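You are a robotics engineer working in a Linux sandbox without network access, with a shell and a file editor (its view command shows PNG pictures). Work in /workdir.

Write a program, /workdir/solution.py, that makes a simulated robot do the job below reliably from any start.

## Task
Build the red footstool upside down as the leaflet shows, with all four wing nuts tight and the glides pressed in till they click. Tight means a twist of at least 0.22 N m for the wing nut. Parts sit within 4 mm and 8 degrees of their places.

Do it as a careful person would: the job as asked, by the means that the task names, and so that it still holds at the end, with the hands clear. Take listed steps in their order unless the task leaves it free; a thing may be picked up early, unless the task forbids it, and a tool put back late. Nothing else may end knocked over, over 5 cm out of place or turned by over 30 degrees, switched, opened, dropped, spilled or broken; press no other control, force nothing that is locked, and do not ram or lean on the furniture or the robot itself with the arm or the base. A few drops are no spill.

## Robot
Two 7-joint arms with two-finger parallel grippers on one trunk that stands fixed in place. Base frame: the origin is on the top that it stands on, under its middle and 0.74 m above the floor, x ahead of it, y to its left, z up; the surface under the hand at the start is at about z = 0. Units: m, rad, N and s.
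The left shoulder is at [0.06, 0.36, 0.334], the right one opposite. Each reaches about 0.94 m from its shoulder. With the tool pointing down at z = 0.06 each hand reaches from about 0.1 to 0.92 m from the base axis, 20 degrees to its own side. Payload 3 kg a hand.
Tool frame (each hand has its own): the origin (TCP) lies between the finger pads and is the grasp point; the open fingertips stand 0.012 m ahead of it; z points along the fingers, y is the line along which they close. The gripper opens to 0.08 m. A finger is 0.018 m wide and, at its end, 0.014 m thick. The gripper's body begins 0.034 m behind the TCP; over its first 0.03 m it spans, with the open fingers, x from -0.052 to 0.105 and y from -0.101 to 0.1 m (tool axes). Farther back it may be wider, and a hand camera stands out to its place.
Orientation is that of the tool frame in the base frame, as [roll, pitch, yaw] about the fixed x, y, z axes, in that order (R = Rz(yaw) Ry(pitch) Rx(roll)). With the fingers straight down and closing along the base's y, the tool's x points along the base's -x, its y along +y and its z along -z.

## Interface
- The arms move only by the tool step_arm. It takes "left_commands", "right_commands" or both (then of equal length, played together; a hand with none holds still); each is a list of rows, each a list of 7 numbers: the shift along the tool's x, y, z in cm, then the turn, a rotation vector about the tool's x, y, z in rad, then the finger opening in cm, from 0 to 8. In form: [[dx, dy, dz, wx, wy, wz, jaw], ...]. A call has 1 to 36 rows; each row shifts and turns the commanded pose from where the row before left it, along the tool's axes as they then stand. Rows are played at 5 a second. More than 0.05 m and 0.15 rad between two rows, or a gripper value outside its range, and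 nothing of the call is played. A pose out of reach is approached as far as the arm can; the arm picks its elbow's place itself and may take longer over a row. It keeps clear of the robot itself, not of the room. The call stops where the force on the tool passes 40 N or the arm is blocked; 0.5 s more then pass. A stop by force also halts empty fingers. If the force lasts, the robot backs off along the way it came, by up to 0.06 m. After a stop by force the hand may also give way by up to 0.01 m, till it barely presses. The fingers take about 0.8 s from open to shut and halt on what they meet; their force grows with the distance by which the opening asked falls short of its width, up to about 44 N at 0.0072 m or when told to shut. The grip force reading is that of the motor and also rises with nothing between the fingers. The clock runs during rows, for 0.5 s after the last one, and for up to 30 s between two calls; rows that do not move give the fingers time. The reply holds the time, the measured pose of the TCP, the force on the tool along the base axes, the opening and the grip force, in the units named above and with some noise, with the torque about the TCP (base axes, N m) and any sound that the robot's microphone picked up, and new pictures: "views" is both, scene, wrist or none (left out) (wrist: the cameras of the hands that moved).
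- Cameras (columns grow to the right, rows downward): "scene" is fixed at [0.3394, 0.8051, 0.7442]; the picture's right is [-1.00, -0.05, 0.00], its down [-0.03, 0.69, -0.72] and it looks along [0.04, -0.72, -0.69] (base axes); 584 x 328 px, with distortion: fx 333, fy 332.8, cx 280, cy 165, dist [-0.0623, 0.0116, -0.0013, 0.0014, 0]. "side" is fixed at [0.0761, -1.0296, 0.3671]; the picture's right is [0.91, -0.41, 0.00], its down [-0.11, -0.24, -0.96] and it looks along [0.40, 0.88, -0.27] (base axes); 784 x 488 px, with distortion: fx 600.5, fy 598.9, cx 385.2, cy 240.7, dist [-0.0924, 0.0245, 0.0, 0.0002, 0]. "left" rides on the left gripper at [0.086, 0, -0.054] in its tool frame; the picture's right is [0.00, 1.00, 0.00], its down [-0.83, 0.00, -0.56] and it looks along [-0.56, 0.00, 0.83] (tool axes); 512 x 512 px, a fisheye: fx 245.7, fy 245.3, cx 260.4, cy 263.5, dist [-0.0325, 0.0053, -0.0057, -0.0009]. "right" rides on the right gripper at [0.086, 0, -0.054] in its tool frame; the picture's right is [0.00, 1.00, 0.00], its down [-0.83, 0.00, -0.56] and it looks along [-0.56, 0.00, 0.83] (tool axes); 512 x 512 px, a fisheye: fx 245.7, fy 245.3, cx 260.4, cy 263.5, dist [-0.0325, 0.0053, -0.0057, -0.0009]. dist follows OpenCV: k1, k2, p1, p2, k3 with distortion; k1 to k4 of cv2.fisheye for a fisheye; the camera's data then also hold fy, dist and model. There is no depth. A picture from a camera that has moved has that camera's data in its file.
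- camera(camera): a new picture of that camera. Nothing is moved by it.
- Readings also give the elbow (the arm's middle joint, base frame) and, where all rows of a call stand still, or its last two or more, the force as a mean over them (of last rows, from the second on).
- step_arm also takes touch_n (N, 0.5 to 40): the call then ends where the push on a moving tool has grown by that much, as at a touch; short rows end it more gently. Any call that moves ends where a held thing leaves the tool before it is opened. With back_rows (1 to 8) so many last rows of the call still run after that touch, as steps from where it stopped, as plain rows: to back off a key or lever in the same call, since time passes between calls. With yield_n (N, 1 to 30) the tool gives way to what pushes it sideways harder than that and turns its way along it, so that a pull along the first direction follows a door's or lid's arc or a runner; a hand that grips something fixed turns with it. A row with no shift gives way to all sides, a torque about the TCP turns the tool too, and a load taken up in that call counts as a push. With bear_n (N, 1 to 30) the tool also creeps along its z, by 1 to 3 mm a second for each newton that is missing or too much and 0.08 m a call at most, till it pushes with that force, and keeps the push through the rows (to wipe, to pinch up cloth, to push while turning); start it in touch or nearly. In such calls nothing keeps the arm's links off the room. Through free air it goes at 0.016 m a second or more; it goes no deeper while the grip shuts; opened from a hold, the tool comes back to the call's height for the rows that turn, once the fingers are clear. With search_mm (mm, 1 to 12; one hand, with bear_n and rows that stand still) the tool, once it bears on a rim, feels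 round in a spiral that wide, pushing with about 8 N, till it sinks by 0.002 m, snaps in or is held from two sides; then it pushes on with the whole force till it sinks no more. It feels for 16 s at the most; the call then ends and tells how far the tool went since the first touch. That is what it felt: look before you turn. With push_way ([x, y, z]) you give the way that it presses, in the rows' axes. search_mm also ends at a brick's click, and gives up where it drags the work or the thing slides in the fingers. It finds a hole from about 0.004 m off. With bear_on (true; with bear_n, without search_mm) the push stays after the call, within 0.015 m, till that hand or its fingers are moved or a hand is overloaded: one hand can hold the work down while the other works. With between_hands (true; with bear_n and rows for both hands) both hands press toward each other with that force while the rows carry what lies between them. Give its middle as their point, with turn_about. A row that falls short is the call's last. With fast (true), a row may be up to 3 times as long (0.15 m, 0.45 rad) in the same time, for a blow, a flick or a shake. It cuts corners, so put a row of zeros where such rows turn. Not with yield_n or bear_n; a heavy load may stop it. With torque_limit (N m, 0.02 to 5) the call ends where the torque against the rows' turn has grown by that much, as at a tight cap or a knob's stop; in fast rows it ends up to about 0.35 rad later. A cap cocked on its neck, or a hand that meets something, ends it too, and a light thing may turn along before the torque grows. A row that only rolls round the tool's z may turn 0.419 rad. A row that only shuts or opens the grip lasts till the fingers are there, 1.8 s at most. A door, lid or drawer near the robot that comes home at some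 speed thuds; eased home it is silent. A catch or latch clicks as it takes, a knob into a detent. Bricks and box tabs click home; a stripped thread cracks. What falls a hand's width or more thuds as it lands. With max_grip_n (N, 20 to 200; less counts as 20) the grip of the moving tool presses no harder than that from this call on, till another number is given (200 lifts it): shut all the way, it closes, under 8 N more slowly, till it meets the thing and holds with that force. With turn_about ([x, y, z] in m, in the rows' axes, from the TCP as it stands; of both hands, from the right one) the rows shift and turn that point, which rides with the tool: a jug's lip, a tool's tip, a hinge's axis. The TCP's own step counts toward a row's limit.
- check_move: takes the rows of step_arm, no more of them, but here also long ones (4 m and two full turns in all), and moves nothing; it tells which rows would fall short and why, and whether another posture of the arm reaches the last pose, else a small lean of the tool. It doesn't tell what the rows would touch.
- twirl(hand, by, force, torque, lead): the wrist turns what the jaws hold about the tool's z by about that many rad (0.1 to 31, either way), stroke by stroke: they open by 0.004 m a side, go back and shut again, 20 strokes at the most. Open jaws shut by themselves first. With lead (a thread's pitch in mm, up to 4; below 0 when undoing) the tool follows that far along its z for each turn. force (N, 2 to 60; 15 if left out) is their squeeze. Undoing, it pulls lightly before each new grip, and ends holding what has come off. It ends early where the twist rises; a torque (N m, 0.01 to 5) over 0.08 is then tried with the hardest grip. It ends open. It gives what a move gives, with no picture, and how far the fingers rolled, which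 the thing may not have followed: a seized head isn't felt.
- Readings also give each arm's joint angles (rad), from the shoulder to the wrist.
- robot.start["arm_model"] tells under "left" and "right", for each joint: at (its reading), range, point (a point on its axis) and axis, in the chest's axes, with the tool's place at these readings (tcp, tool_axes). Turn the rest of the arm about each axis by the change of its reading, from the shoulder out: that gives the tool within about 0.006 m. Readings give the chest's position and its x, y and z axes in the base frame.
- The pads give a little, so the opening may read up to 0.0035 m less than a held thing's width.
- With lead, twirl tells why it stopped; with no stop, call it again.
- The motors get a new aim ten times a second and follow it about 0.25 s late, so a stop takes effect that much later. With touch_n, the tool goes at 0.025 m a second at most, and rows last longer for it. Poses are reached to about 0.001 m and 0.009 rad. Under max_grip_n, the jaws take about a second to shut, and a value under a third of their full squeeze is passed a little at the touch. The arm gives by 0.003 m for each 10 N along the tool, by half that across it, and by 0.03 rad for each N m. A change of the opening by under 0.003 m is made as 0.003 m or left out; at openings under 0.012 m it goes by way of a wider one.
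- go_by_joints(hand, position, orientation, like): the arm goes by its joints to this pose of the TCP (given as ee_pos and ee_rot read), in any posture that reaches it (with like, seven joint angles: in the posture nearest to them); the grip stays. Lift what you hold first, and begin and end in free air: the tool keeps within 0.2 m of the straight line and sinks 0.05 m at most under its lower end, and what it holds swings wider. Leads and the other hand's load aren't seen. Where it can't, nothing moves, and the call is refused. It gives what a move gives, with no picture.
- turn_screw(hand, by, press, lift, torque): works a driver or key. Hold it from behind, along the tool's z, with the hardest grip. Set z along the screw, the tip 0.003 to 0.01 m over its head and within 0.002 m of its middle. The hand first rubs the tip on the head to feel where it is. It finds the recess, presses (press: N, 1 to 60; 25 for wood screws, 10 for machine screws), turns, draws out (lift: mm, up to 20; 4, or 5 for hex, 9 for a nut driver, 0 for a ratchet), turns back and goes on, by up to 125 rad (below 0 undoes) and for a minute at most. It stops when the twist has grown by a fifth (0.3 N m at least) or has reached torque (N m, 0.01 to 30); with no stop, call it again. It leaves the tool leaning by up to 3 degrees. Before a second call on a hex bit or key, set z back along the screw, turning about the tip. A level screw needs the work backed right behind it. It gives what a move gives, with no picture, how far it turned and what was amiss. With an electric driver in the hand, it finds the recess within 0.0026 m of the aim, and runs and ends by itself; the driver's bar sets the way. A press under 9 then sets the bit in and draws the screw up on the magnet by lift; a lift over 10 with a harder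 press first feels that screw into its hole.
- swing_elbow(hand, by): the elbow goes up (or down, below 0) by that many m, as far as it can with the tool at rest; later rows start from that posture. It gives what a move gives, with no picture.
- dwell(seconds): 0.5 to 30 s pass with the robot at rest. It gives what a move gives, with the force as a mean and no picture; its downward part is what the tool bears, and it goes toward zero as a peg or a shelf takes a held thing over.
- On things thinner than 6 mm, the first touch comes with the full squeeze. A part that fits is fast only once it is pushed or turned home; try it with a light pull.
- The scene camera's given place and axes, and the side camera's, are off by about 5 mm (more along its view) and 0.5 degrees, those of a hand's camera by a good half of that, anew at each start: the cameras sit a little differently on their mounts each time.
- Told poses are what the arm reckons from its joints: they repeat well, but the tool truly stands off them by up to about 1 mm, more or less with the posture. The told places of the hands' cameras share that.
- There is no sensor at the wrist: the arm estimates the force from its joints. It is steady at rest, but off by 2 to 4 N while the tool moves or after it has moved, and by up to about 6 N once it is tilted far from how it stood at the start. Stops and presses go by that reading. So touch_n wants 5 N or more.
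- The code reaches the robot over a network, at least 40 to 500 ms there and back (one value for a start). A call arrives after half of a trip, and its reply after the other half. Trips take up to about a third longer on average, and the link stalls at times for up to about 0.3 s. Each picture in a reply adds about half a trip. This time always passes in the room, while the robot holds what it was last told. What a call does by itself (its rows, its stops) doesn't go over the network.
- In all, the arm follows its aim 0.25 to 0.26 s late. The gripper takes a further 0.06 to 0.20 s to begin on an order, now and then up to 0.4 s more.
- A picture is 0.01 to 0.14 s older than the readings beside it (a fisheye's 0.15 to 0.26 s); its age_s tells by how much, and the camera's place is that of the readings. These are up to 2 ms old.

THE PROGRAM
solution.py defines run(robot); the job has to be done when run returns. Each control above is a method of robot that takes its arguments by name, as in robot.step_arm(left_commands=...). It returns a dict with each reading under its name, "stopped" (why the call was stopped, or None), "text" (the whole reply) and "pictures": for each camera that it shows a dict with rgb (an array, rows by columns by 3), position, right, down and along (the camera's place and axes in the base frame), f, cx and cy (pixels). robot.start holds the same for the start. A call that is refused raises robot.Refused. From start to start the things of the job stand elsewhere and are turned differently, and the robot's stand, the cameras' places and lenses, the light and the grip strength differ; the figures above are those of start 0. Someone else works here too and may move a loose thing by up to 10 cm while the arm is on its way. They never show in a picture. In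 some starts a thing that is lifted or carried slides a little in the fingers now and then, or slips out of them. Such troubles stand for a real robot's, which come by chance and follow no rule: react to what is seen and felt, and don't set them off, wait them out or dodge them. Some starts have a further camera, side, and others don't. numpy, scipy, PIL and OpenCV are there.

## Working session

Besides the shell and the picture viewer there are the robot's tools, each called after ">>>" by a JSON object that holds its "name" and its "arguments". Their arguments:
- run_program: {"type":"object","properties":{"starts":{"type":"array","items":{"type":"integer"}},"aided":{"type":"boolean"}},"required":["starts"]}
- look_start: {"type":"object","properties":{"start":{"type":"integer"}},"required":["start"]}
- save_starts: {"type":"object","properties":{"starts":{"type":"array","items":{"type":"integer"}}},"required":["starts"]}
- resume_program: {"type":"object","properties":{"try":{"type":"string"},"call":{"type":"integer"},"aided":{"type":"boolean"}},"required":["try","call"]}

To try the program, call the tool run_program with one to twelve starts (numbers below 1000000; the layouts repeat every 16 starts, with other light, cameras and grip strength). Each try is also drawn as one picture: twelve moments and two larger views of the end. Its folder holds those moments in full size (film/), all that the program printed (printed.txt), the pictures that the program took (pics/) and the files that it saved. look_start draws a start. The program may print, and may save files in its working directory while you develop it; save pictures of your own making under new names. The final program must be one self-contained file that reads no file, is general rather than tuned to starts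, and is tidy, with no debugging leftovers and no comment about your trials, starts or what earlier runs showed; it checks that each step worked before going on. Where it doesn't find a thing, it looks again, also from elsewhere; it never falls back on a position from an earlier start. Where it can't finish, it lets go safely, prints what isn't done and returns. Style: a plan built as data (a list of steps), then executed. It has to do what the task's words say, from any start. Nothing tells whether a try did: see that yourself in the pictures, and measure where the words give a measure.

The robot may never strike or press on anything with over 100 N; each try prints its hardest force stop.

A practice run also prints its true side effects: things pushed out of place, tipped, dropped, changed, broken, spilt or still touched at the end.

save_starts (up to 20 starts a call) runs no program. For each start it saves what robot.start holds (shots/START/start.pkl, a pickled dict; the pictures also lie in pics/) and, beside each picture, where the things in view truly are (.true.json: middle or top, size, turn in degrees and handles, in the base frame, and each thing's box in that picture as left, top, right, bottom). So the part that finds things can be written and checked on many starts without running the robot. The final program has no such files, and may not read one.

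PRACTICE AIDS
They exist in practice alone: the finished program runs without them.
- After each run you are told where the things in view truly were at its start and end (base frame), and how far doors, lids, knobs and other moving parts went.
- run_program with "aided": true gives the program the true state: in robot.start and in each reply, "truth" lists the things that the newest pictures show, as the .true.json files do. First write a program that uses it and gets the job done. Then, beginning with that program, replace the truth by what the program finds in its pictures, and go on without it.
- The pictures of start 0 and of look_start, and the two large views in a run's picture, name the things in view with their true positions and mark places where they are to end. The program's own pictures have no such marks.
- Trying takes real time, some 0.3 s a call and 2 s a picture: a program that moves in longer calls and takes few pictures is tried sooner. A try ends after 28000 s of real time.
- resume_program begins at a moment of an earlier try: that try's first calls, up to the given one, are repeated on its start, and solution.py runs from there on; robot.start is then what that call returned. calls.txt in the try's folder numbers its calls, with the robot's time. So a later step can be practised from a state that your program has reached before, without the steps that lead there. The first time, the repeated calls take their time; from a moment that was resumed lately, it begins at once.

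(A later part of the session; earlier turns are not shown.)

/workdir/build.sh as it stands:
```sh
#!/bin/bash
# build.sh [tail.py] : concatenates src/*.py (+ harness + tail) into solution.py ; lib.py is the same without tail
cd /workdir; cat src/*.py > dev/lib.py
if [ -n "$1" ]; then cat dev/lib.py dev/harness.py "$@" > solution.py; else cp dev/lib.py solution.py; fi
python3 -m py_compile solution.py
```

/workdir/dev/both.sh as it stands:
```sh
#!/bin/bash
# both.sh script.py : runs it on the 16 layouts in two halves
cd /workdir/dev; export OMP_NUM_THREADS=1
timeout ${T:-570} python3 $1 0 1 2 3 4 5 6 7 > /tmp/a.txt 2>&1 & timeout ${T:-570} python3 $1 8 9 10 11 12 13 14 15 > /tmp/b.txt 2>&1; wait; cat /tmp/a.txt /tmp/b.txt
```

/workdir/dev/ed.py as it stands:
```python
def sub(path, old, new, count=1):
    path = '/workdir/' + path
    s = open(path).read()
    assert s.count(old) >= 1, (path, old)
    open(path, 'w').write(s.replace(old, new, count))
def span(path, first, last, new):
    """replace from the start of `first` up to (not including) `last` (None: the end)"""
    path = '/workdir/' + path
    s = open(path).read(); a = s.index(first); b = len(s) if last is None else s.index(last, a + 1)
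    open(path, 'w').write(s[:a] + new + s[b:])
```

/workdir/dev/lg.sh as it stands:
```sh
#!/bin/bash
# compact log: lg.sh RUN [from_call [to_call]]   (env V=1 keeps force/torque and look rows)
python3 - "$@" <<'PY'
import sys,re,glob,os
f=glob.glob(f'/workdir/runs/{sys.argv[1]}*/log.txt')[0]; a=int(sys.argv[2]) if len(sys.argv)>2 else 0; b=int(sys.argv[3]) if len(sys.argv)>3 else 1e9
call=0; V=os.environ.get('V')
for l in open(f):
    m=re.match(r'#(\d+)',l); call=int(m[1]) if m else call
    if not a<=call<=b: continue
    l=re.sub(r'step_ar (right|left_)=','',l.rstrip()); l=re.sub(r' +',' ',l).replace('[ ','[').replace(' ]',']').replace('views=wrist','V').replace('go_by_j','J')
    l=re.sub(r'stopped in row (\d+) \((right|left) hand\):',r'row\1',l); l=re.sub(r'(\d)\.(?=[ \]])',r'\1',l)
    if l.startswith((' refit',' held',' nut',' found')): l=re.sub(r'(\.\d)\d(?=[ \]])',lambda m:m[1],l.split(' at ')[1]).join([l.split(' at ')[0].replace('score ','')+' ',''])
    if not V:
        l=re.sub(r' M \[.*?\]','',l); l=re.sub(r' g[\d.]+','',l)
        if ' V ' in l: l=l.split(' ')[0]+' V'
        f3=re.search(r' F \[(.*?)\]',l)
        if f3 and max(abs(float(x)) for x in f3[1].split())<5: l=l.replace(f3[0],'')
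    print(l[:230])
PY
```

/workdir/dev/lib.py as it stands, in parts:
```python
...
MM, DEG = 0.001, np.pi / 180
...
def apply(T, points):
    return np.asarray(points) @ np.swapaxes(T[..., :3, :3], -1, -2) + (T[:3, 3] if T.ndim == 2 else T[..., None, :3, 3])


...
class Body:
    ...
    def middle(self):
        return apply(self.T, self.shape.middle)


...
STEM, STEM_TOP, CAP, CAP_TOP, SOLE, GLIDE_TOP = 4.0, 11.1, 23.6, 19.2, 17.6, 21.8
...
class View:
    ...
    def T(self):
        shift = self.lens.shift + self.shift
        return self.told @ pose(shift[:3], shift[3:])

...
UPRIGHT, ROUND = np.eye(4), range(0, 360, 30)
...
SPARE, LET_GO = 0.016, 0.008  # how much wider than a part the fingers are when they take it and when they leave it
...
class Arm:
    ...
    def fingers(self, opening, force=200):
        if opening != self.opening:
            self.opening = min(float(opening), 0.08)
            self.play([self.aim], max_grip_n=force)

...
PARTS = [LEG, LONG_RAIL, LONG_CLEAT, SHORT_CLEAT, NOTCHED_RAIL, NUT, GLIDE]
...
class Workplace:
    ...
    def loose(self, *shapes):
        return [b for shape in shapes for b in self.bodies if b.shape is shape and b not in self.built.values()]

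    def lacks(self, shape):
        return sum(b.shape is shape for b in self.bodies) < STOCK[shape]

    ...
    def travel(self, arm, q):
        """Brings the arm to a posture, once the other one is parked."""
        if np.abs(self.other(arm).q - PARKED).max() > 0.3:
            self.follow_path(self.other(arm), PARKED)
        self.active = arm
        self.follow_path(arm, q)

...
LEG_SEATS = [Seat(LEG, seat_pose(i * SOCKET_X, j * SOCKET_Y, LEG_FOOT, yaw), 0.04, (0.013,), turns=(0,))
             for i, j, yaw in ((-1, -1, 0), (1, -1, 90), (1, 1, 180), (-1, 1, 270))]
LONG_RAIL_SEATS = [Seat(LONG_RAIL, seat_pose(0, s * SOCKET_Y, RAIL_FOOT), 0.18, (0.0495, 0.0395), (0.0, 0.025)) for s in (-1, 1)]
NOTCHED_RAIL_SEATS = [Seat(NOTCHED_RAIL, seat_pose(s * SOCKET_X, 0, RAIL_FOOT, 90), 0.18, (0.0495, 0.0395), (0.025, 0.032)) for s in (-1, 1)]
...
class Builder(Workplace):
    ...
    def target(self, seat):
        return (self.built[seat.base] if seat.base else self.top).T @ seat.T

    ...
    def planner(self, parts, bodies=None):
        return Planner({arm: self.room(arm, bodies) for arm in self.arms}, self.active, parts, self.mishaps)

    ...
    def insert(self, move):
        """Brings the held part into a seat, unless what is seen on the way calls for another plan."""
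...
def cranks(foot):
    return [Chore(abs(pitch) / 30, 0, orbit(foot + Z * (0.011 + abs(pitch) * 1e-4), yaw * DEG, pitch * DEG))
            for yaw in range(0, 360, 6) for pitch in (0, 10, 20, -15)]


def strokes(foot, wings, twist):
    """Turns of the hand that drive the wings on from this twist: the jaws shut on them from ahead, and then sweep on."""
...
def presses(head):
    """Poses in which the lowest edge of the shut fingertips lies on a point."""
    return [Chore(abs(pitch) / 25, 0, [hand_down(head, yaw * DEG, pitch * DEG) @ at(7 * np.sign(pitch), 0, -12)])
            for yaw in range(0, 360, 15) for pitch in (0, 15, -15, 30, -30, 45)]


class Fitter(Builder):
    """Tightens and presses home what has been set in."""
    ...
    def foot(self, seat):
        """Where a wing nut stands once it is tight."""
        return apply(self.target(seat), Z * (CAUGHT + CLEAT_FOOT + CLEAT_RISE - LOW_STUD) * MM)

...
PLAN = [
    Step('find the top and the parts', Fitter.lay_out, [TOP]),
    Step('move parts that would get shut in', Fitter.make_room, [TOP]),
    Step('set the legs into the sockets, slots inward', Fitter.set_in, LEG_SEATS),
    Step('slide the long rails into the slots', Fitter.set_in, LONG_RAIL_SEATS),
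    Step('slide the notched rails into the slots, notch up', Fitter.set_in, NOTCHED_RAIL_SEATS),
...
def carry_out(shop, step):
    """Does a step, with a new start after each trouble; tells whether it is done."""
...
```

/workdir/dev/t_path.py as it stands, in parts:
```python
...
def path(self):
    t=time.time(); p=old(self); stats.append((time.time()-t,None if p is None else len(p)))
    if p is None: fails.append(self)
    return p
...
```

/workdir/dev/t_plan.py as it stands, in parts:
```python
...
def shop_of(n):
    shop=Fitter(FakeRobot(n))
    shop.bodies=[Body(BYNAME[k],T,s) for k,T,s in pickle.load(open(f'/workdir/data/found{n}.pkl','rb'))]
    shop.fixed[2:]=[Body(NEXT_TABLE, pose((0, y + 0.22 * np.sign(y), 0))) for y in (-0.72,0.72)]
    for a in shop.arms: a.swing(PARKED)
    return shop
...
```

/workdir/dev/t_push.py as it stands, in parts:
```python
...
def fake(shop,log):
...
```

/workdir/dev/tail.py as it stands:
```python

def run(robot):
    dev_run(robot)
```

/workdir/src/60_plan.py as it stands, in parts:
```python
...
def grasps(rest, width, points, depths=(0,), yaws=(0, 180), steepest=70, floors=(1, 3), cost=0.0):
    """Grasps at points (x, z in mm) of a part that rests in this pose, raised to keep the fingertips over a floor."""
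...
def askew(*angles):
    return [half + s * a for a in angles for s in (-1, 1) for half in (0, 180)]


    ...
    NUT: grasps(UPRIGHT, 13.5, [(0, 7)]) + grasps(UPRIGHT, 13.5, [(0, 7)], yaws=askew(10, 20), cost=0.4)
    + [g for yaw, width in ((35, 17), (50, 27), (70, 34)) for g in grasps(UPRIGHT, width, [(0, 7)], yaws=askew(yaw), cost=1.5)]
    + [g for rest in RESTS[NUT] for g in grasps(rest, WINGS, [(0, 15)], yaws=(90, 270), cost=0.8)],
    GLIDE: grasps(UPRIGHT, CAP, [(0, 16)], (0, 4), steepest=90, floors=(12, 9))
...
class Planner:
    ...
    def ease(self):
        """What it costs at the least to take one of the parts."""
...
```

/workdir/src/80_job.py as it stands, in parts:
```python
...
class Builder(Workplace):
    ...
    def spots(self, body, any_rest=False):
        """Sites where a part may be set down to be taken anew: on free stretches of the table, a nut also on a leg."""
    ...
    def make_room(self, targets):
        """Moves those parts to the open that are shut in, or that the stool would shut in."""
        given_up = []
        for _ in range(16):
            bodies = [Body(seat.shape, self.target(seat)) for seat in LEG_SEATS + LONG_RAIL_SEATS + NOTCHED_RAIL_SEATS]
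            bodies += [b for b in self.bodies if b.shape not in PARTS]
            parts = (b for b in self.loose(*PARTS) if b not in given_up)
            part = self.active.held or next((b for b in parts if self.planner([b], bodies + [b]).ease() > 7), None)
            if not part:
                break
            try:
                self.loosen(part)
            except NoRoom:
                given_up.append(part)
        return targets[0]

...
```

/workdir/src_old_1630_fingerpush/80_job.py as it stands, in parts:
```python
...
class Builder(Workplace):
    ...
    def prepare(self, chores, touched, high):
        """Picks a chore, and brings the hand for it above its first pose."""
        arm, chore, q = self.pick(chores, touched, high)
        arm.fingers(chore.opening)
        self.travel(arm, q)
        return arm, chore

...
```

View /workdir/runs/035_start63/film.png

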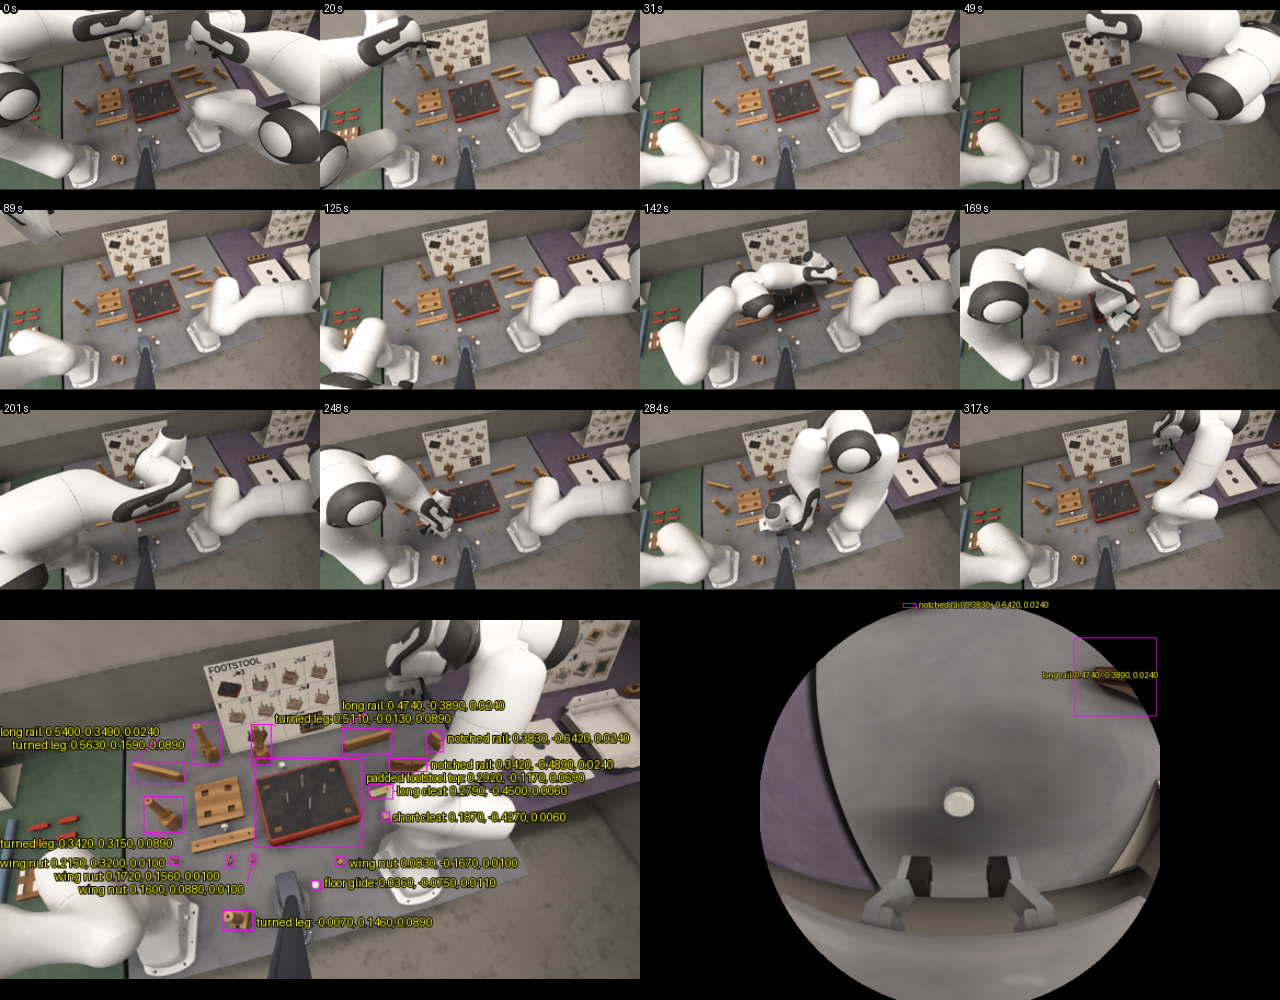

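```bash
cd /workdir; dev/lg.sh 035_start63 76 93; cat dev/vv.py | head -30
```

```text
#76 V
 refit wing nut 0.70 [76.5 -58.0 -0.0] yaw 90.5 tilt 0.0 moved [-0.7 -1.5 0] [-0 -0 -0.3]
#77 t229.5 l 8 touch=10 p [77 -58.1 46.2] w49.8 head pan, tilt: [-0.264, 1.126]
#78 V
 refit wing nut 0.82 [76.5 -57.7 -0.0] yaw 90.1 tilt 0.0 moved [0.3 -0.0 0] [-0 -0 -0.4]
#79 t233.2 l 7 touch=10 p [76.6 -58.1 16.1] w49.8 head pan, tilt: [-0.264, 1.126]
#80 t234.8 l 1 p [76.5 -58 16] w11.5 head pan, tilt: [-0.264, 1.126]
#81 t236.6 l 5 p [75.9 -57.9 81.4] w11.5 head pan, tilt: [-0.264, 1.126]
#82 V
 held wing nut 0.08 [76.0 -58.0 65.2] yaw 90.2 tilt 0.2 moved [-0.0 -0.0 -0.0] [0 -0 0]
#83 t240.0 l J p [76.1 -59.5 135.2] w9.7 head pan, tilt: [-0.264, 1.126]
#84 t241.5 l J p [146.7 91.6 131] w9.7 head pan, tilt: [-0.264, 1.126]
#85 t242.8 l J p [159.5 169.9 81.3] w9.7 head pan, tilt: [-0.264, 1.126]
#86 V
 held wing nut 0.10 [159.4 170.7 64.8] yaw 60.2 tilt 0.1 moved [0.7 -0.0 0.5] [0 0.0 0.0]
#87 t247.8 l 12 touch=10 p [160.3 169.8 24] w9.7 head pan, tilt: [-0.264, 1.126]
#88 t250.5 l 9 touch=6 p [160.3 169.5 16] w9.7 row9 TOUCH head pan, tilt: [-0.264, 1.126]
#89 t252.2 l 1 p [160.3 169.5 16] w18.7 head pan, tilt: [-0.264, 1.126]
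#90 t254.0 l 5 p [160 170.3 81.4] w18.7 head pan, tilt: [-0.264, 1.126]
#91 V
 refit wing nut 0.32 [173.8 153.9 6.4] yaw 30.7 tilt 85.0 moved [-1.6 -10.6 -3.4] [-82.9 21.7 -23.6]
-- loosen glide [133.97 10.72 10.91]
-- aside glide: r1.1 x0 z24 p-0 w24 from [134 11 0] SPOT tilt0 to [600 -590 0] (0.5s)
#92 t268.0 r 1 p [61.8 -356.9 1063.9] w40.0 head pan, tilt: [-0.264, 1.126]
#93 t270.7 l J p [304.4 -70.2 612.5] w18.7 head pan, tilt: [-0.264, 1.126]
import sys; sys.path.insert(0,'/workdir/dev')
from dv import *
BY={s.name:s for s in vars(lib).values() if isinstance(s,Shape)}
def loadv(run,call,lenses=None):
    import glob
    d,shift,gains,width,hand,bodies=pickle.load(open(glob.glob(f'/workdir/runs/{run}*/v{call}.pkl')[0],'rb'))
    v=View.__new__(View); vars(v).update(d); v.lens=Lens(shift,gains) if lenses is None else lenses.setdefault(hand,Lens(shift,gains))
    v.hand=Solids(p for p in hand_solids(width).pieces if p[0][0,3]<0.03).moved(v.tool); v.develop(); v.side=hand; v.width=width
    bs=[Body(BY[n],T) for n,T,h,b in bodies]
    for b,(n,T,h,bu) in zip(bs,bodies): b.held,b.built=h,bu
    return v,bs
if __name__=='__main__':
    # vv.py run zoom overlay(0/1) calls...   (call or call:x:y:size crop)
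    run,zoom,ov=sys.argv[1],float(sys.argv[2]),int(sys.argv[3]); ims=[]
    for c in sys.argv[4:]:
        c=c.split(':'); v,bs=loadv(run,c[0]); z=zoom if len(c)==1 else zoom*512/int(c[3])
        im=draw(v,bs if ov else [],zoom=z)
        if len(c)>1: x,y,s=(int(float(k)*z) for k in c[1:]); im=im[max(0,y-s//2):y+s//2,max(0,x-s//2):x+s//2]
        cv2.putText(im,c[0],(3,14),0,0.5,(255,255,0)); ims.append(im)
    mont(ims,'/workdir/pics/tmp.png',min(len(ims),3 if len(ims)!=4 else 2))
```

```bash
cd /workdir; OMP_NUM_THREADS=1 python3 dev/vv.py 035_start63 0.8 0 78:260:330:170 82:260:350:170 86:260:350:170 91:260:290:170
```

```text
(no output)
```

View /workdir/pics/tmp.png

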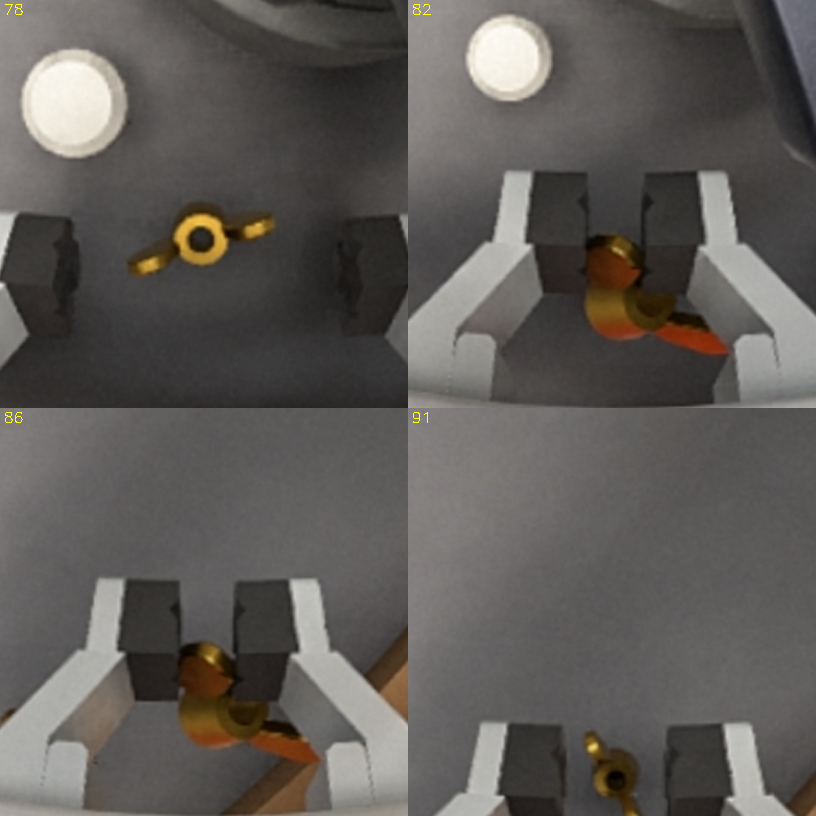

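```bash
cd /workdir; cat > /tmp/e.py <<'EOF'
from ed import *
sub('src/60_plan.py', "    + [g for yaw, width in ((35, 17), (50, 27), (70, 34)) for g in grasps(UPRIGHT, width, [(0, 7)], yaws=askew(yaw), cost=1.5)]\n", "    + grasps(UPRIGHT, 17, [(0, 7)], yaws=askew(33), steepest=30, cost=1.5)\n")
EOF
cd dev; PYTHONPATH=. python3 /tmp/e.py; cd ..; ./build.sh dev/tail.py; cd dev; cat t_ease.py; cat > t_ease.py <<'EOF'
import sys; sys.path.insert(0,'/workdir/dev')
from t_plan import *
for n in map(int,sys.argv[1:]):
    shop=shop_of(n); t=time.time()
    bodies=[Body(seat.shape, shop.target(seat)) for seat in LEG_SEATS + LONG_RAIL_SEATS + NOTCHED_RAIL_SEATS]+[b for b in shop.bodies if b.shape not in PARTS]
    e=[(round(float(shop.planner([b],bodies+[b]).ease()),1),b.shape.name,b.middle[:2].round(2).tolist()) for b in shop.loose(*PARTS)]
    print(n,f'{time.time()-t:.0f}s',[x for x in sorted(e,reverse=True) if x[0]>2.5],flush=True)
EOF
./both.sh t_ease.py
```

```text
import sys; sys.path.insert(0,'/workdir/dev')
from t_plan import *
for n in map(int,sys.argv[1:]):
    shop=shop_of(n); t=time.time(); out=[]
    stays=[b for b in shop.bodies if b.shape not in PARTS]
    virt=[Body(s.shape,shop.target(s)) for s in LEG_SEATS+LONG_RAIL_SEATS+NOTCHED_RAIL_SEATS]
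    for sh in PARTS:
        for b in shop.loose(sh):
            now=shop.planner([b]).ease(); alone=shop.planner([b],stays+[b]).ease(); later=shop.planner([b],stays+virt+[b]).ease()
            if max(now,later)>4: out.append(f'{sh.name}{b.middle[:2].round(2)} {now:.1f}/{alone:.1f}/{later:.1f}')
    print(n,f'{time.time()-t:.0f}s',' | '.join(out),flush=True)
0 5s []
1 6s [(inf, 'short cleat', [0.19, -0.31])]
2 7s []
3 6s [(inf, 'short cleat', [0.05, -0.21]), (inf, 'leg', [0.5, 0.02]), (3.0, 'wing nut', [0.07, 0.23])]
4 8s [(2.7, 'short cleat', [0.19, -0.51])]
5 7s [(3.2, 'long rail', [0.53, -0.11])]
6 7s [(inf, 'wing nut', [0.16, 0.3]), (4.0, 'short cleat', [0.22, -0.39]), (2.6, 'wing nut', [0.14, 0.02])]
7 7s [(3.2, 'long rail', [0.52, 0.0]), (2.9, 'wing nut', [0.25, 0.37])]
8 9s [(inf, 'wing nut', [0.19, 0.35]), (3.0, 'wing nut', [0.22, 0.4])]
9 9s []
10 5s [(inf, 'short cleat', [0.19, -0.29]), (3.0, 'notched rail', [0.24, -0.41])]
11 6s [(3.2, 'glide', [0.15, 0.45]), (2.9, 'wing nut', [0.18, 0.3])]
12 6s [(inf, 'wing nut', [0.18, 0.39]), (inf, 'leg', [0.44, 0.16]), (inf, 'glide', [0.18, 0.27])]
13 7s []
14 8s []
15 12s [(inf, 'wing nut', [0.14, -0.25]), (inf, 'glide', [0.13, 0.01]), (2.6, 'short cleat', [0.19, -0.43])]
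```

```bash
cd /workdir; sed -i 's/\.ease() > 7)/.ease() > 4)/' src/80_job.py; ./build.sh dev/tail.py; cd dev; cat > t_full.py <<'EOF'
import sys; sys.path.insert(0,'/workdir/dev')
from t_push import *
def full(shop,name,quiet=False):
    log=[]; fake(shop,log); t00=time.time(); troubles=[]
    take0=shop.take
    def take(m):
        k=len(log); r=take0(m)
        if m.goal.site.seat: log[k:]=[f'{m.arm.hand[0]}{m.cost:.0f}']
        else: log[k]=' '.join(log[k].split(' ')[:3])+f' {m.start.site.T[:2,3].round(2)} {m.arm.hand[0]}{m.cost:.0f}'
        return r
    def insert(m):
        arm=m.arm; b=arm.held; shop.travel(arm,m.goal.posture); arm.held=None; b.T=m.goal.site.T; arm.fingers(m.grasp.width+LET_GO)
    shop.take,shop.insert=take,insert
    def find(shape,effort):
        if not shop.loose(shape): s=shop.spots(Body(shape,np.eye(4)))[0]; shop.bodies.append(Body(shape,s.T,1)); log.append('(made)')
        elif shop.lacks(shape): shop.lacks=lambda s:False
    shop.find=find; shop.recover=lambda: setattr(shop,'upset',False)
    def tighten(shop,seats):
        s=seats[0]; foot=shop.foot(s); shop.built[s].T[2,3]=foot[2]
        for ch in cranks(foot),strokes(foot,shop.rng.uniform(0,3.14),0.1): arm,c=shop.prepare(ch,s); log.append(f'{arm.hand[0]}{c.cost:.1f}')
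        return s
    def press(shop,seats):
        s=seats[0]; arm,c=shop.prepare(presses(apply(shop.target(s),Z*GLIDE_TOP*MM)),s); return s
    import builtins; lib.print=lambda s: log.append('!!'+s.split(': ')[1])
    for step in PLAN[1:]:
        log.append('|')
        if step.action is Fitter.set_in and shop.lacks(step.targets[0].shape):
            shape=step.targets[0].shape; shop.bodies.append(Body(shape,shop.spots(Body(shape,np.eye(4)))[0].T,1)); log.append('(made)')
        if not carry_out(shop,step._replace(action={Fitter.tighten:tighten,Fitter.press:press}.get(step.action,step.action))): log.append('FAILED '+step.words); break
    print(name,f'{time.time()-t00:.0f}s',' '.join(log),flush=True)
if __name__=='__main__':
  for n in map(int,sys.argv[1:]): full(shop_of(n),n)
EOF
T=575 ./both.sh t_full.py
```

```text
0 87s | | aside leg [0.08 [0.08 0.21] r8 r0 r1 r1 l1 | r2 r1 | r2 l3 | l2 | aside short cleat [ 0.17 -0.11] l5 l1 | l1 r2 r1 r1 | r0.0 r0.7 r0.0 r0.0 r0.0 r2.7 r0.0 r0.0 | r0 r1 r1 r2 |
1 108s | loosen short cleat [ 0.19 -0.31] aside short cleat [ 0.19 -0.31] l3 | l1 l1 r1 r4 | r1 r2 | r2 r3 | l2 | l0 | l1 r1 r1 r3 | r0.0 r0.8 r0.0 r3.3 r0.0 r2.9 r0.0 r1.3 | (made) r0 r1 r1 l2 |
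2 72s | | l0 l0 l1 r1 | r1 r3 | r2 l4 | l2 | aside short cleat [ 0.19 -0.41] r7 l1 | l1 r2 r2 r2 | l0.0 l0.0 l0.0 l0.8 l0.0 l0.6 l0.0 l0.0 | r3 r1 r1 r3 |
3 161s | loosen leg [0.5  0.02] aside glide [ [ 0.52 -0.12] l1 loosen leg [0.5  0.02] rake long rail [ 0.49 -0.38] r12 loosen short cleat [ 0.05 -0.21] rake long rail [ 0.58 -0.56] r12 | r4 r1 r1 l4 | r2 r2 | r2 r3 | r4 | !!the left arm finds no free path !!the left arm finds no free path aside short cleat [ 0.06 -0.19] r9 l1 | r1 r2 r1 r4 | r0.0 r1.5 r0.0 r1.2 r0.0 r0.0 r0.0 r2.3 | aside glide [0.54 [0.54 0.54] l9 l2 l1 l1 r2 |
4 87s | | l0 l1 r1 r2 | r1 r3 | r2 aside notched rail [ 0.18 -0.24] l8 l3 | r2 | aside short cleat [ 0.19 -0.51] r8 l1 | l1 l1 l1 l2 | l0.0 l1.3 l0.0 l0.0 l0.0 l0.3 l0.0 l0.0 | l1 l1 r1 l3 |
8 132s | loosen wing nut [0.19 0.35] aside wing nut [0.22 0.4 ] l5 loosen wing nut [0.19 0.35] rake long rail [ 0.41 -0.26] l11 | l0 l0 l1 r1 | r2 r2 | r2 r3 | l1 | l1 | l1 r2 l2 l3 | l0.0 l0.0 l0.0 l0.0 l0.0 l0.0 l0.0 l0.0 | l1 r1 r2 r2 |
9 95s | | l0 l1 r1 l1 | r2 r4 | r2 r3 | r4 | l1 | l1 l1 r1 r3 | r0.0 r0.6 r0.0 r0.4 r0.0 l1.3 l0.0 l0.0 | l0 r1 r1 r2 |
10 93s | loosen short cleat [ 0.19 -0.29] aside notched rail [ 0.24 -0.41] r5 loosen short cleat [ 0.19 -0.29] rake long rail [ 0.53 -0.51] r15 | r0 r1 r1 l1 | l1 r2 | r3 r5 | r1 | aside short cleat [ 0.2  -0.43] r7 l1 | l1 l2 l2 l2 | l0.0 l1.0 l0.0 l0.6 l0.0 l0.0 l0.0 l0.0 | l1 r1 r1 r2 |
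11 79s | | l0 l1 r1 r1 | r1 r1 | r3 l3 | l1 | l1 | r2 l2 l3 r4 | r0.0 r0.0 r0.0 r0.0 r0.0 r0.0 r0.0 r0.0 | r1 r1 l3 l5 |
```

```bash
cd /workdir; free -m; ./build.sh dev/tail.py
```

```text
               total        used        free      shared  buff/cache   available
Mem:            3984         374        3440          13         415        3610
Swap:              0           0           0
```

>>> {"name": "run_program", "arguments": {"starts": [49,51,54,56,60,79]}}

```text
start 49: the program ran to its end; ended at 2134 s after 870 calls; force stops 0; side effects: none; picture: runs/036_start49/film.png
truly, at the start (base frame, m): padded footstool top middle [0.336, -0.07, 0.069], turned -86.0 degrees; turned leg middle [0.165, 0.142, 0.089], turned -153.0 degrees; turned leg middle [0.505, -0.143, 0.089], turned -34.0 degrees; turned leg middle [0.195, 0.373, 0.089], turned 68.0 degrees; turned leg middle [0.381, 0.087, 0.081], turned 0.0 degrees; long rail middle [0.439, -0.333, 0.024], turned -89.0 degrees; long rail middle [0.651, -0.301, 0.024], turned 176.0 degrees; notched rail middle [0.646, -0.392, 0.024], turned -145.0 degrees; notched rail middle [0.496, -0.489, 0.024], turned 107.0 degrees; long cleat middle [0.323, -0.37, 0.006], turned -71.0 degrees; short cleat middle [0.195, -0.311, 0.006], turned 52.0 degrees; wing nut middle [0.528, 0.045, 0.01], turned -96.0 degrees; wing nut middle [0.527, 0.322, 0.01], turned 165.0 degrees; wing nut middle [0.22, 0.201, 0.01], turned -165.0 degrees; floor glide middle [0.153, -0.002, 0.011], turned 40.0 degrees; floor glide middle [0.269, 0.363, 0.011], turned 35.0 degrees
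truly, at the end (base frame, m): padded footstool top middle [0.341, -0.07, 0.069], turned -90.0 degrees; turned leg middle [0.266, 0.039, 0.144], turned -91.0 degrees; turned leg middle [0.267, -0.181, 0.144], turned 0.0 degrees; turned leg middle [0.417, -0.179, 0.144], turned 90.0 degrees; turned leg middle [0.416, 0.04, 0.144], turned -179.0 degrees; long rail middle [0.265, -0.071, 0.092], turned -90.0 degrees; long rail middle [0.416, -0.069, 0.092], turned 90.0 degrees; notched rail middle [0.343, -0.18, 0.092], turned 1.0 degrees; notched rail middle [0.34, 0.04, 0.092], turned -180.0 degrees; long cleat middle [0.342, -0.069, 0.11], turned -89.0 degrees; short cleat middle [0.341, -0.069, 0.122], turned 0.0 degrees; wing nut middle [0.342, -0.128, 0.126], turned -138.0 degrees; wing nut middle [0.301, -0.07, 0.138], turned 178.0 degrees; wing nut middle [0.341, -0.012, 0.126], turned -90.0 degrees; wing nut middle [0.381, -0.07, 0.138], turned -64.0 degrees; floor glide middle [0.417, -0.179, 0.233], turned -40.0 degrees
move parts that would get shut in: the short cleat did not sit in the fingers as it should
slide the notched rails into the slots, notch up: the notched rail slipped out of the fingers
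start the wing nuts on the studs: the wing nut slipped out of the fingers
DONE 443

start 51: the program ran to its end; ended at 2151 s after 1031 calls; force stops 0; side effects: none; picture: runs/036_start51/film.png
truly, at the start (base frame, m): padded footstool top middle [0.341, -0.062, 0.069], turned -90.0 degrees; turned leg middle [0.196, 0.444, 0.089], turned 127.0 degrees; turned leg middle [0.175, -0.012, 0.089], turned 87.0 degrees; turned leg middle [0.497, 0.015, 0.02], turned 91.0 degrees; turned leg middle [0.543, 0.233, 0.089], turned 6.0 degrees; long rail middle [0.338, -0.493, 0.024], turned 13.0 degrees; long rail middle [0.49, -0.376, 0.024], turned -111.0 degrees; notched rail middle [0.365, -0.59, 0.024], turned -163.0 degrees; notched rail middle [0.598, -0.337, 0.024], turned 69.0 degrees; long cleat middle [0.255, -0.431, 0.006], turned 1.0 degrees; short cleat middle [0.05, -0.215, 0.006], turned -14.0 degrees; wing nut middle [0.074, 0.229, 0.01], turned -5.0 degrees; wing nut middle [0.343, 0.375, 0.01], turned -156.0 degrees; wing nut middle [0.188, 0.107, 0.01], turned 121.0 degrees; wing nut middle [0.213, 0.228, 0.01], turned 130.0 degrees; floor glide middle [0.46, 0.325, 0.011], turned 18.0 degrees
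truly, at the end (base frame, m): padded footstool top middle [0.341, -0.062, 0.069], turned -92.0 degrees; turned leg middle [0.263, -0.17, 0.144], turned -2.0 degrees; turned leg middle [0.42, 0.046, 0.144], turned 179.0 degrees; turned leg middle [0.413, -0.174, 0.144], turned 87.0 degrees; turned leg middle [0.27, 0.05, 0.144], turned -92.0 degrees; long rail middle [0.417, -0.064, 0.092], turned 88.0 degrees; long rail middle [0.266, -0.06, 0.092], turned -92.0 degrees; notched rail middle [0.338, -0.172, 0.092], turned 178.0 degrees; notched rail middle [0.345, 0.048, 0.092], turned 178.0 degrees; long cleat middle [0.342, -0.063, 0.11], turned 88.0 degrees; short cleat middle [0.342, -0.061, 0.122], turned -1.0 degrees; wing nut middle [0.34, -0.12, 0.126], turned 157.0 degrees; wing nut middle [0.381, -0.063, 0.138], turned -8.0 degrees; wing nut middle [0.302, -0.06, 0.138], turned -116.0 degrees; wing nut middle [0.343, -0.004, 0.126], turned -150.0 degrees; floor glide middle [0.27, 0.05, 0.233], turned 41.0 degrees
move parts that would get shut in: the long rail is not where it was
move parts that would get shut in: the long rail is not where it was
move parts that would get shut in: the long rail is not where it was
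DONE 531

start 54: the program ran to its end; ended at 2025 s after 707 calls; force stops 0; side effects: none; picture: runs/036_start54/film.png
truly, at the start (base frame, m): padded footstool top middle [0.377, 0.046, 0.069], turned -159.0 degrees; turned leg middle [0.571, 0.281, 0.089], turned 108.0 degrees; turned leg middle [0.356, 0.52, 0.02], turned -175.0 degrees; turned leg middle [0.657, 0.368, 0.089], turned 19.0 degrees; turned leg middle [0.449, 0.502, 0.089], turned -158.0 degrees; long rail middle [0.43, -0.281, 0.024], turned -85.0 degrees; long rail middle [0.515, -0.245, 0.024], turned 105.0 degrees; notched rail middle [0.304, -0.235, 0.024], turned 165.0 degrees; notched rail middle [0.355, -0.367, 0.024], turned -77.0 degrees; long cleat middle [0.14, -0.199, 0.006], turned -104.0 degrees; short cleat middle [0.221, -0.393, 0.006], turned -99.0 degrees; wing nut middle [0.214, 0.428, 0.01], turned -163.0 degrees; wing nut middle [0.138, 0.019, 0.01], turned 25.0 degrees; wing nut middle [0.542, 0.368, 0.01], turned -45.0 degrees; wing nut middle [0.158, 0.295, 0.01], turned 91.0 degrees; floor glide middle [0.211, 0.371, 0.011], turned 114.0 degrees
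truly, at the end (base frame, m): padded footstool top middle [0.377, 0.047, 0.069], turned -159.0 degrees; turned leg middle [0.301, -0.062, 0.144], turned 20.0 degrees; turned leg middle [0.507, 0.015, 0.144], turned 111.0 degrees; turned leg middle [0.247, 0.078, 0.144], turned -69.0 degrees; turned leg middle [0.454, 0.156, 0.144], turned -160.0 degrees; long rail middle [0.404, -0.023, 0.092], turned 20.0 degrees; long rail middle [0.351, 0.118, 0.092], turned -160.0 degrees; notched rail middle [0.481, 0.086, 0.092], turned 111.0 degrees; notched rail middle [0.275, 0.008, 0.092], turned 111.0 degrees; long cleat middle [0.377, 0.048, 0.11], turned -159.0 degrees; short cleat middle [0.376, 0.048, 0.122], turned 111.0 degrees; wing nut middle [0.363, 0.084, 0.144], turned 117.0 degrees; wing nut middle [0.431, 0.067, 0.132], turned -88.0 degrees; wing nut middle [0.391, 0.01, 0.144], turned 57.0 degrees; wing nut middle [0.158, 0.294, 0.01], turned 93.0 degrees; floor glide middle [0.211, 0.371, 0.011], turned 114.0 degrees
move parts that would get shut in: the right hand fell short
move parts that would get shut in: the right hand met something
move parts that would get shut in: the right hand met something
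move parts that would get shut in: the long rail slipped out of the fingers
move parts that would get shut in: the right hand met something
slide the long rails into the slots: the long rail slipped out of the fingers
lay the long cleat over its studs: the stool is not where it was
lay the long cleat over its studs: the stool is not where it was
lay the short cleat over its studs: the short cleat is not where it was
start the wing nuts on the studs: the wing nut is out of reach
start the wing nuts on the studs: the wing nut is out of reach
start the wing nuts on the studs: the wing nut is out of reach
start the wing nuts on the studs: the wing nut is out of reach
start the wing nuts on the studs: the wing nut is out of reach
start the wing nuts on the studs: the wing nut is out of reach
start the wing nuts on the studs: the wing nut is out of reach
start the wing nuts on the studs: the wing nut is out of reach
start the wing nuts on the studs: the wing nut is out of reach
FAILED start the wing nuts on the studs

start 56: the program ran to its end; ended at 1638 s after 706 calls; force stops 0; side effects: wstool nut1 is still touched; picture: runs/036_start56/film.png
truly, at the start (base frame, m): padded footstool top middle [0.339, 0.038, 0.069], turned -92.0 degrees; turned leg middle [0.389, 0.318, 0.096], turned 91.0 degrees; turned leg middle [0.396, 0.501, 0.089], turned 103.0 degrees; turned leg middle [0.547, 0.437, 0.089], turned 151.0 degrees; turned leg middle [0.545, 0.363, 0.089], turned 102.0 degrees; long rail middle [0.409, -0.26, 0.024], turned -79.0 degrees; long rail middle [0.549, 0.002, 0.024], turned -93.0 degrees; notched rail middle [0.481, -0.273, 0.024], turned 87.0 degrees; notched rail middle [0.419, -0.483, 0.024], turned -134.0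 degrees; long cleat middle [0.293, -0.27, 0.006], turned 98.0 degrees; short cleat middle [0.142, -0.161, 0.006], turned -8.0 degrees; wing nut middle [0.225, 0.404, 0.01], turned -92.0 degrees; wing nut middle [0.22, 0.229, 0.01], turned -37.0 degrees; wing nut middle [0.326, 0.53, 0.01], turned -144.0 degrees; wing nut middle [0.191, 0.349, 0.01], turned 54.0 degrees; floor glide middle [0.105, 0.235, 0.011], turned -102.0 degrees
truly, at the end (base frame, m): padded footstool top middle [0.338, 0.038, 0.069], turned -93.0 degrees; turned leg middle [0.268, 0.152, 0.144], turned -94.0 degrees; turned leg middle [0.418, 0.144, 0.144], turned 178.0 degrees; turned leg middle [0.407, -0.076, 0.144], turned 88.0 degrees; turned leg middle [0.257, -0.069, 0.144], turned -3.0 degrees; long rail middle [0.262, 0.041, 0.092], turned -93.0 degrees; long rail middle [0.414, 0.035, 0.092], turned -93.0 degrees; notched rail middle [0.333, -0.072, 0.092], turned -3.0 degrees; notched rail middle [0.343, 0.149, 0.092], turned -3.0 degrees; long cleat middle [0.338, 0.038, 0.11], turned -93.0 degrees; short cleat middle [0.338, 0.038, 0.122], turned -2.0 degrees; wing nut middle [0.24, 0.5, 0.01], turned -120.0 degrees; wing nut middle [0.348, -0.058, 0.234], turned -29.0 degrees; wing nut middle [0.335, -0.02, 0.132], turned 171.0 degrees; wing nut middle [0.191, 0.349, 0.01], turned 54.0 degrees; floor glide middle [0.105, 0.235, 0.011], turned -102.0 degrees
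move parts that would get shut in: the right hand met something
slide the long rails into the slots: the long rail slipped out of the fingers
slide the notched rails into the slots, notch up: the notched rail slipped out of the fingers
start the wing nuts on the studs: the wing nut is out of reach
start the wing nuts on the studs: the wing nut is out of reach
start the wing nuts on the studs: the wing nut is out of reach
start the wing nuts on the studs: the wing nut is out of reach
start the wing nuts on the studs: the wing nut is out of reach
start the wing nuts on the studs: the wing nut is out of reach
start the wing nuts on the studs: the wing nut is out of reach
start the wing nuts on the studs: the wing nut is out of reach
start the wing nuts on the studs: the wing nut is out of reach
start the wing nuts on the studs: the wing nut is out of reach
start the wing nuts on the studs: the wing nut is out of reach
FAILED start the wing nuts on the studs
take the hands clear: the wing nut cannot be set aside
take the hands clear: the wing nut cannot be set aside
take the hands clear: the wing nut cannot be set aside
take the hands clear: the wing nut cannot be set aside
take the hands clear: the wing nut cannot be set aside
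take the hands clear: the wing nut cannot be set aside
take the hands clear: the wing nut cannot be set aside
take the hands clear: the wing nut cannot be set aside
take the hands clear: the wing nut cannot be set aside

start 60: the program ran to its end; ended at 2700 s after 1287 calls; force stops 0; side effects: wstool cleat1 is still touched; picture: runs/036_start60/film.png
truly, at the start (base frame, m): padded footstool top middle [0.309, 0.074, 0.069], turned -85.0 degrees; turned leg middle [0.489, 0.183, 0.089], turned -38.0 degrees; turned leg middle [0.139, 0.116, 0.089], turned -174.0 degrees; turned leg middle [0.438, 0.163, 0.02], turned -4.0 degrees; turned leg middle [0.571, 0.365, 0.089], turned 8.0 degrees; long rail middle [0.359, -0.298, 0.024], turned -91.0 degrees; long rail middle [0.456, -0.307, 0.024], turned 56.0 degrees; notched rail middle [0.405, -0.124, 0.024], turned 169.0 degrees; notched rail middle [0.308, -0.238, 0.024], turned -90.0 degrees; long cleat middle [0.255, -0.223, 0.006], turned -90.0 degrees; short cleat middle [0.01, -0.22, 0.006], turned -42.0 degrees; wing nut middle [0.477, 0.483, 0.01], turned 60.0 degrees; wing nut middle [0.341, 0.527, 0.01], turned -155.0 degrees; wing nut middle [0.397, 0.494, 0.01], turned -107.0 degrees; wing nut middle [0.18, 0.387, 0.01], turned -114.0 degrees; floor glide middle [0.251, 0.584, 0.011], turned -63.0 degrees
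truly, at the end (base frame, m): padded footstool top middle [0.311, 0.077, 0.069], turned -85.0 degrees; turned leg middle [0.245, -0.04, 0.144], turned 4.0 degrees; turned leg middle [0.227, 0.179, 0.144], turned -87.0 degrees; turned leg middle [0.377, 0.194, 0.144], turned 96.0 degrees; turned leg middle [0.396, -0.025, 0.144], turned 95.0 degrees; long rail middle [0.237, 0.07, 0.092], turned 95.0 degrees; long rail middle [0.397, 0.097, 0.118], turned 90.0 degrees; notched rail middle [0.301, 0.186, 0.092], turned 5.0 degrees; notched rail middle [0.321, -0.033, 0.092], turned -175.0 degrees; long cleat middle [0.311, 0.078, 0.11], turned -85.0 degrees; short cleat middle [0.312, 0.077, 0.148], turned -175.0 degrees; wing nut middle [0.477, 0.483, 0.01], turned 60.0 degrees; wing nut middle [0.341, 0.527, 0.01], turned -155.0 degrees; wing nut middle [0.397, 0.494, 0.01], turned -107.0 degrees; wing nut middle [0.18, 0.387, 0.01], turned -114.0 degrees; floor glide middle [0.251, 0.584, 0.011], turned -63.0 degrees
move parts that would get shut in: the left hand met something
slide the long rails into the slots: the long rail is not to be seen in its place
slide the long rails into the slots: the long rail does not get to its place
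lay the short cleat over its studs: the left arm finds no free path
lay the short cleat over its studs: the short cleat did not sit in the fingers as it should
lay the short cleat over its studs: the short cleat does not get to its place
lay the short cleat over its studs: the short cleat does not get to its place
lay the short cleat over its studs: the short cleat does not get to its place
ABORTED in lay the short cleat over its studs

start 79: the program ran to its end; ended at 551 s after 181 calls; force stops 0; side effects: none; picture: runs/036_start79/film.png
truly, at the start (base frame, m): padded footstool top middle [0.292, -0.117, 0.069], turned -88.0 degrees; turned leg middle [0.342, 0.315, 0.089], turned -56.0 degrees; turned leg middle [-0.007, 0.146, 0.089], turned 68.0 degrees; turned leg middle [0.563, 0.159, 0.089], turned 121.0 degrees; turned leg middle [0.511, -0.013, 0.089], turned 21.0 degrees; long rail middle [0.415, -0.425, 0.024], turned -87.0 degrees; long rail middle [0.474, -0.389, 0.024], turned 94.0 degrees; notched rail middle [0.342, -0.489, 0.024], turned 70.0 degrees; notched rail middle [0.383, -0.642, 0.024], turned 23.0 degrees; long cleat middle [0.279, -0.45, 0.006], turned -87.0 degrees; short cleat middle [0.187, -0.427, 0.006], turned 88.0 degrees; wing nut middle [0.075, -0.059, 0.01], turned 90.0 degrees; wing nut middle [0.137, -0.246, 0.01], turned 15.0 degrees; wing nut middle [0.16, 0.088, 0.01], turned 161.0 degrees; wing nut middle [0.215, 0.32, 0.01], turned -132.0 degrees; floor glide middle [0.036, -0.075, 0.011], turned -87.0 degrees
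truly, at the end (base frame, m): padded footstool top middle [0.292, -0.117, 0.069], turned -88.0 degrees; turned leg middle [0.342, 0.315, 0.089], turned -56.0 degrees; turned leg middle [-0.007, 0.146, 0.089], turned 68.0 degrees; turned leg middle [0.563, 0.159, 0.089], turned 121.0 degrees; turned leg middle [0.511, -0.013, 0.089], turned 21.0 degrees; long rail middle [0.415, -0.425, 0.024], turned -87.0 degrees; long rail middle [0.474, -0.389, 0.024], turned 94.0 degrees; notched rail middle [0.342, -0.489, 0.024], turned 70.0 degrees; notched rail middle [0.383, -0.642, 0.024], turned 23.0 degrees; long cleat middle [0.279, -0.45, 0.006], turned -87.0 degrees; short cleat middle [0.187, -0.427, 0.006], turned 88.0 degrees; wing nut middle [0.001, -0.088, 0.01], turned 106.0 degrees; wing nut middle [0.137, -0.246, 0.01], turned 15.0 degrees; wing nut middle [0.16, 0.088, 0.01], turned 161.0 degrees; wing nut middle [0.215, 0.32, 0.01], turned -132.0 degrees; floor glide middle [0.54, 0.339, 0.011], turned -115.0 degrees
move parts that would get shut in: the wing nut is not where it was
move parts that would get shut in: the long rail is not where it was
move parts that would get shut in: the long rail is not where it was
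move parts that would get shut in: the long rail is not where it was
move parts that would get shut in: the long rail is not where it was
move parts that would get shut in: the long rail is not where it was
move parts that would get shut in: the long rail is not where it was
move parts that would get shut in: the long rail is not where it was
move parts that would get shut in: the long rail is not where it was
FAILED move parts that would get shut in
```

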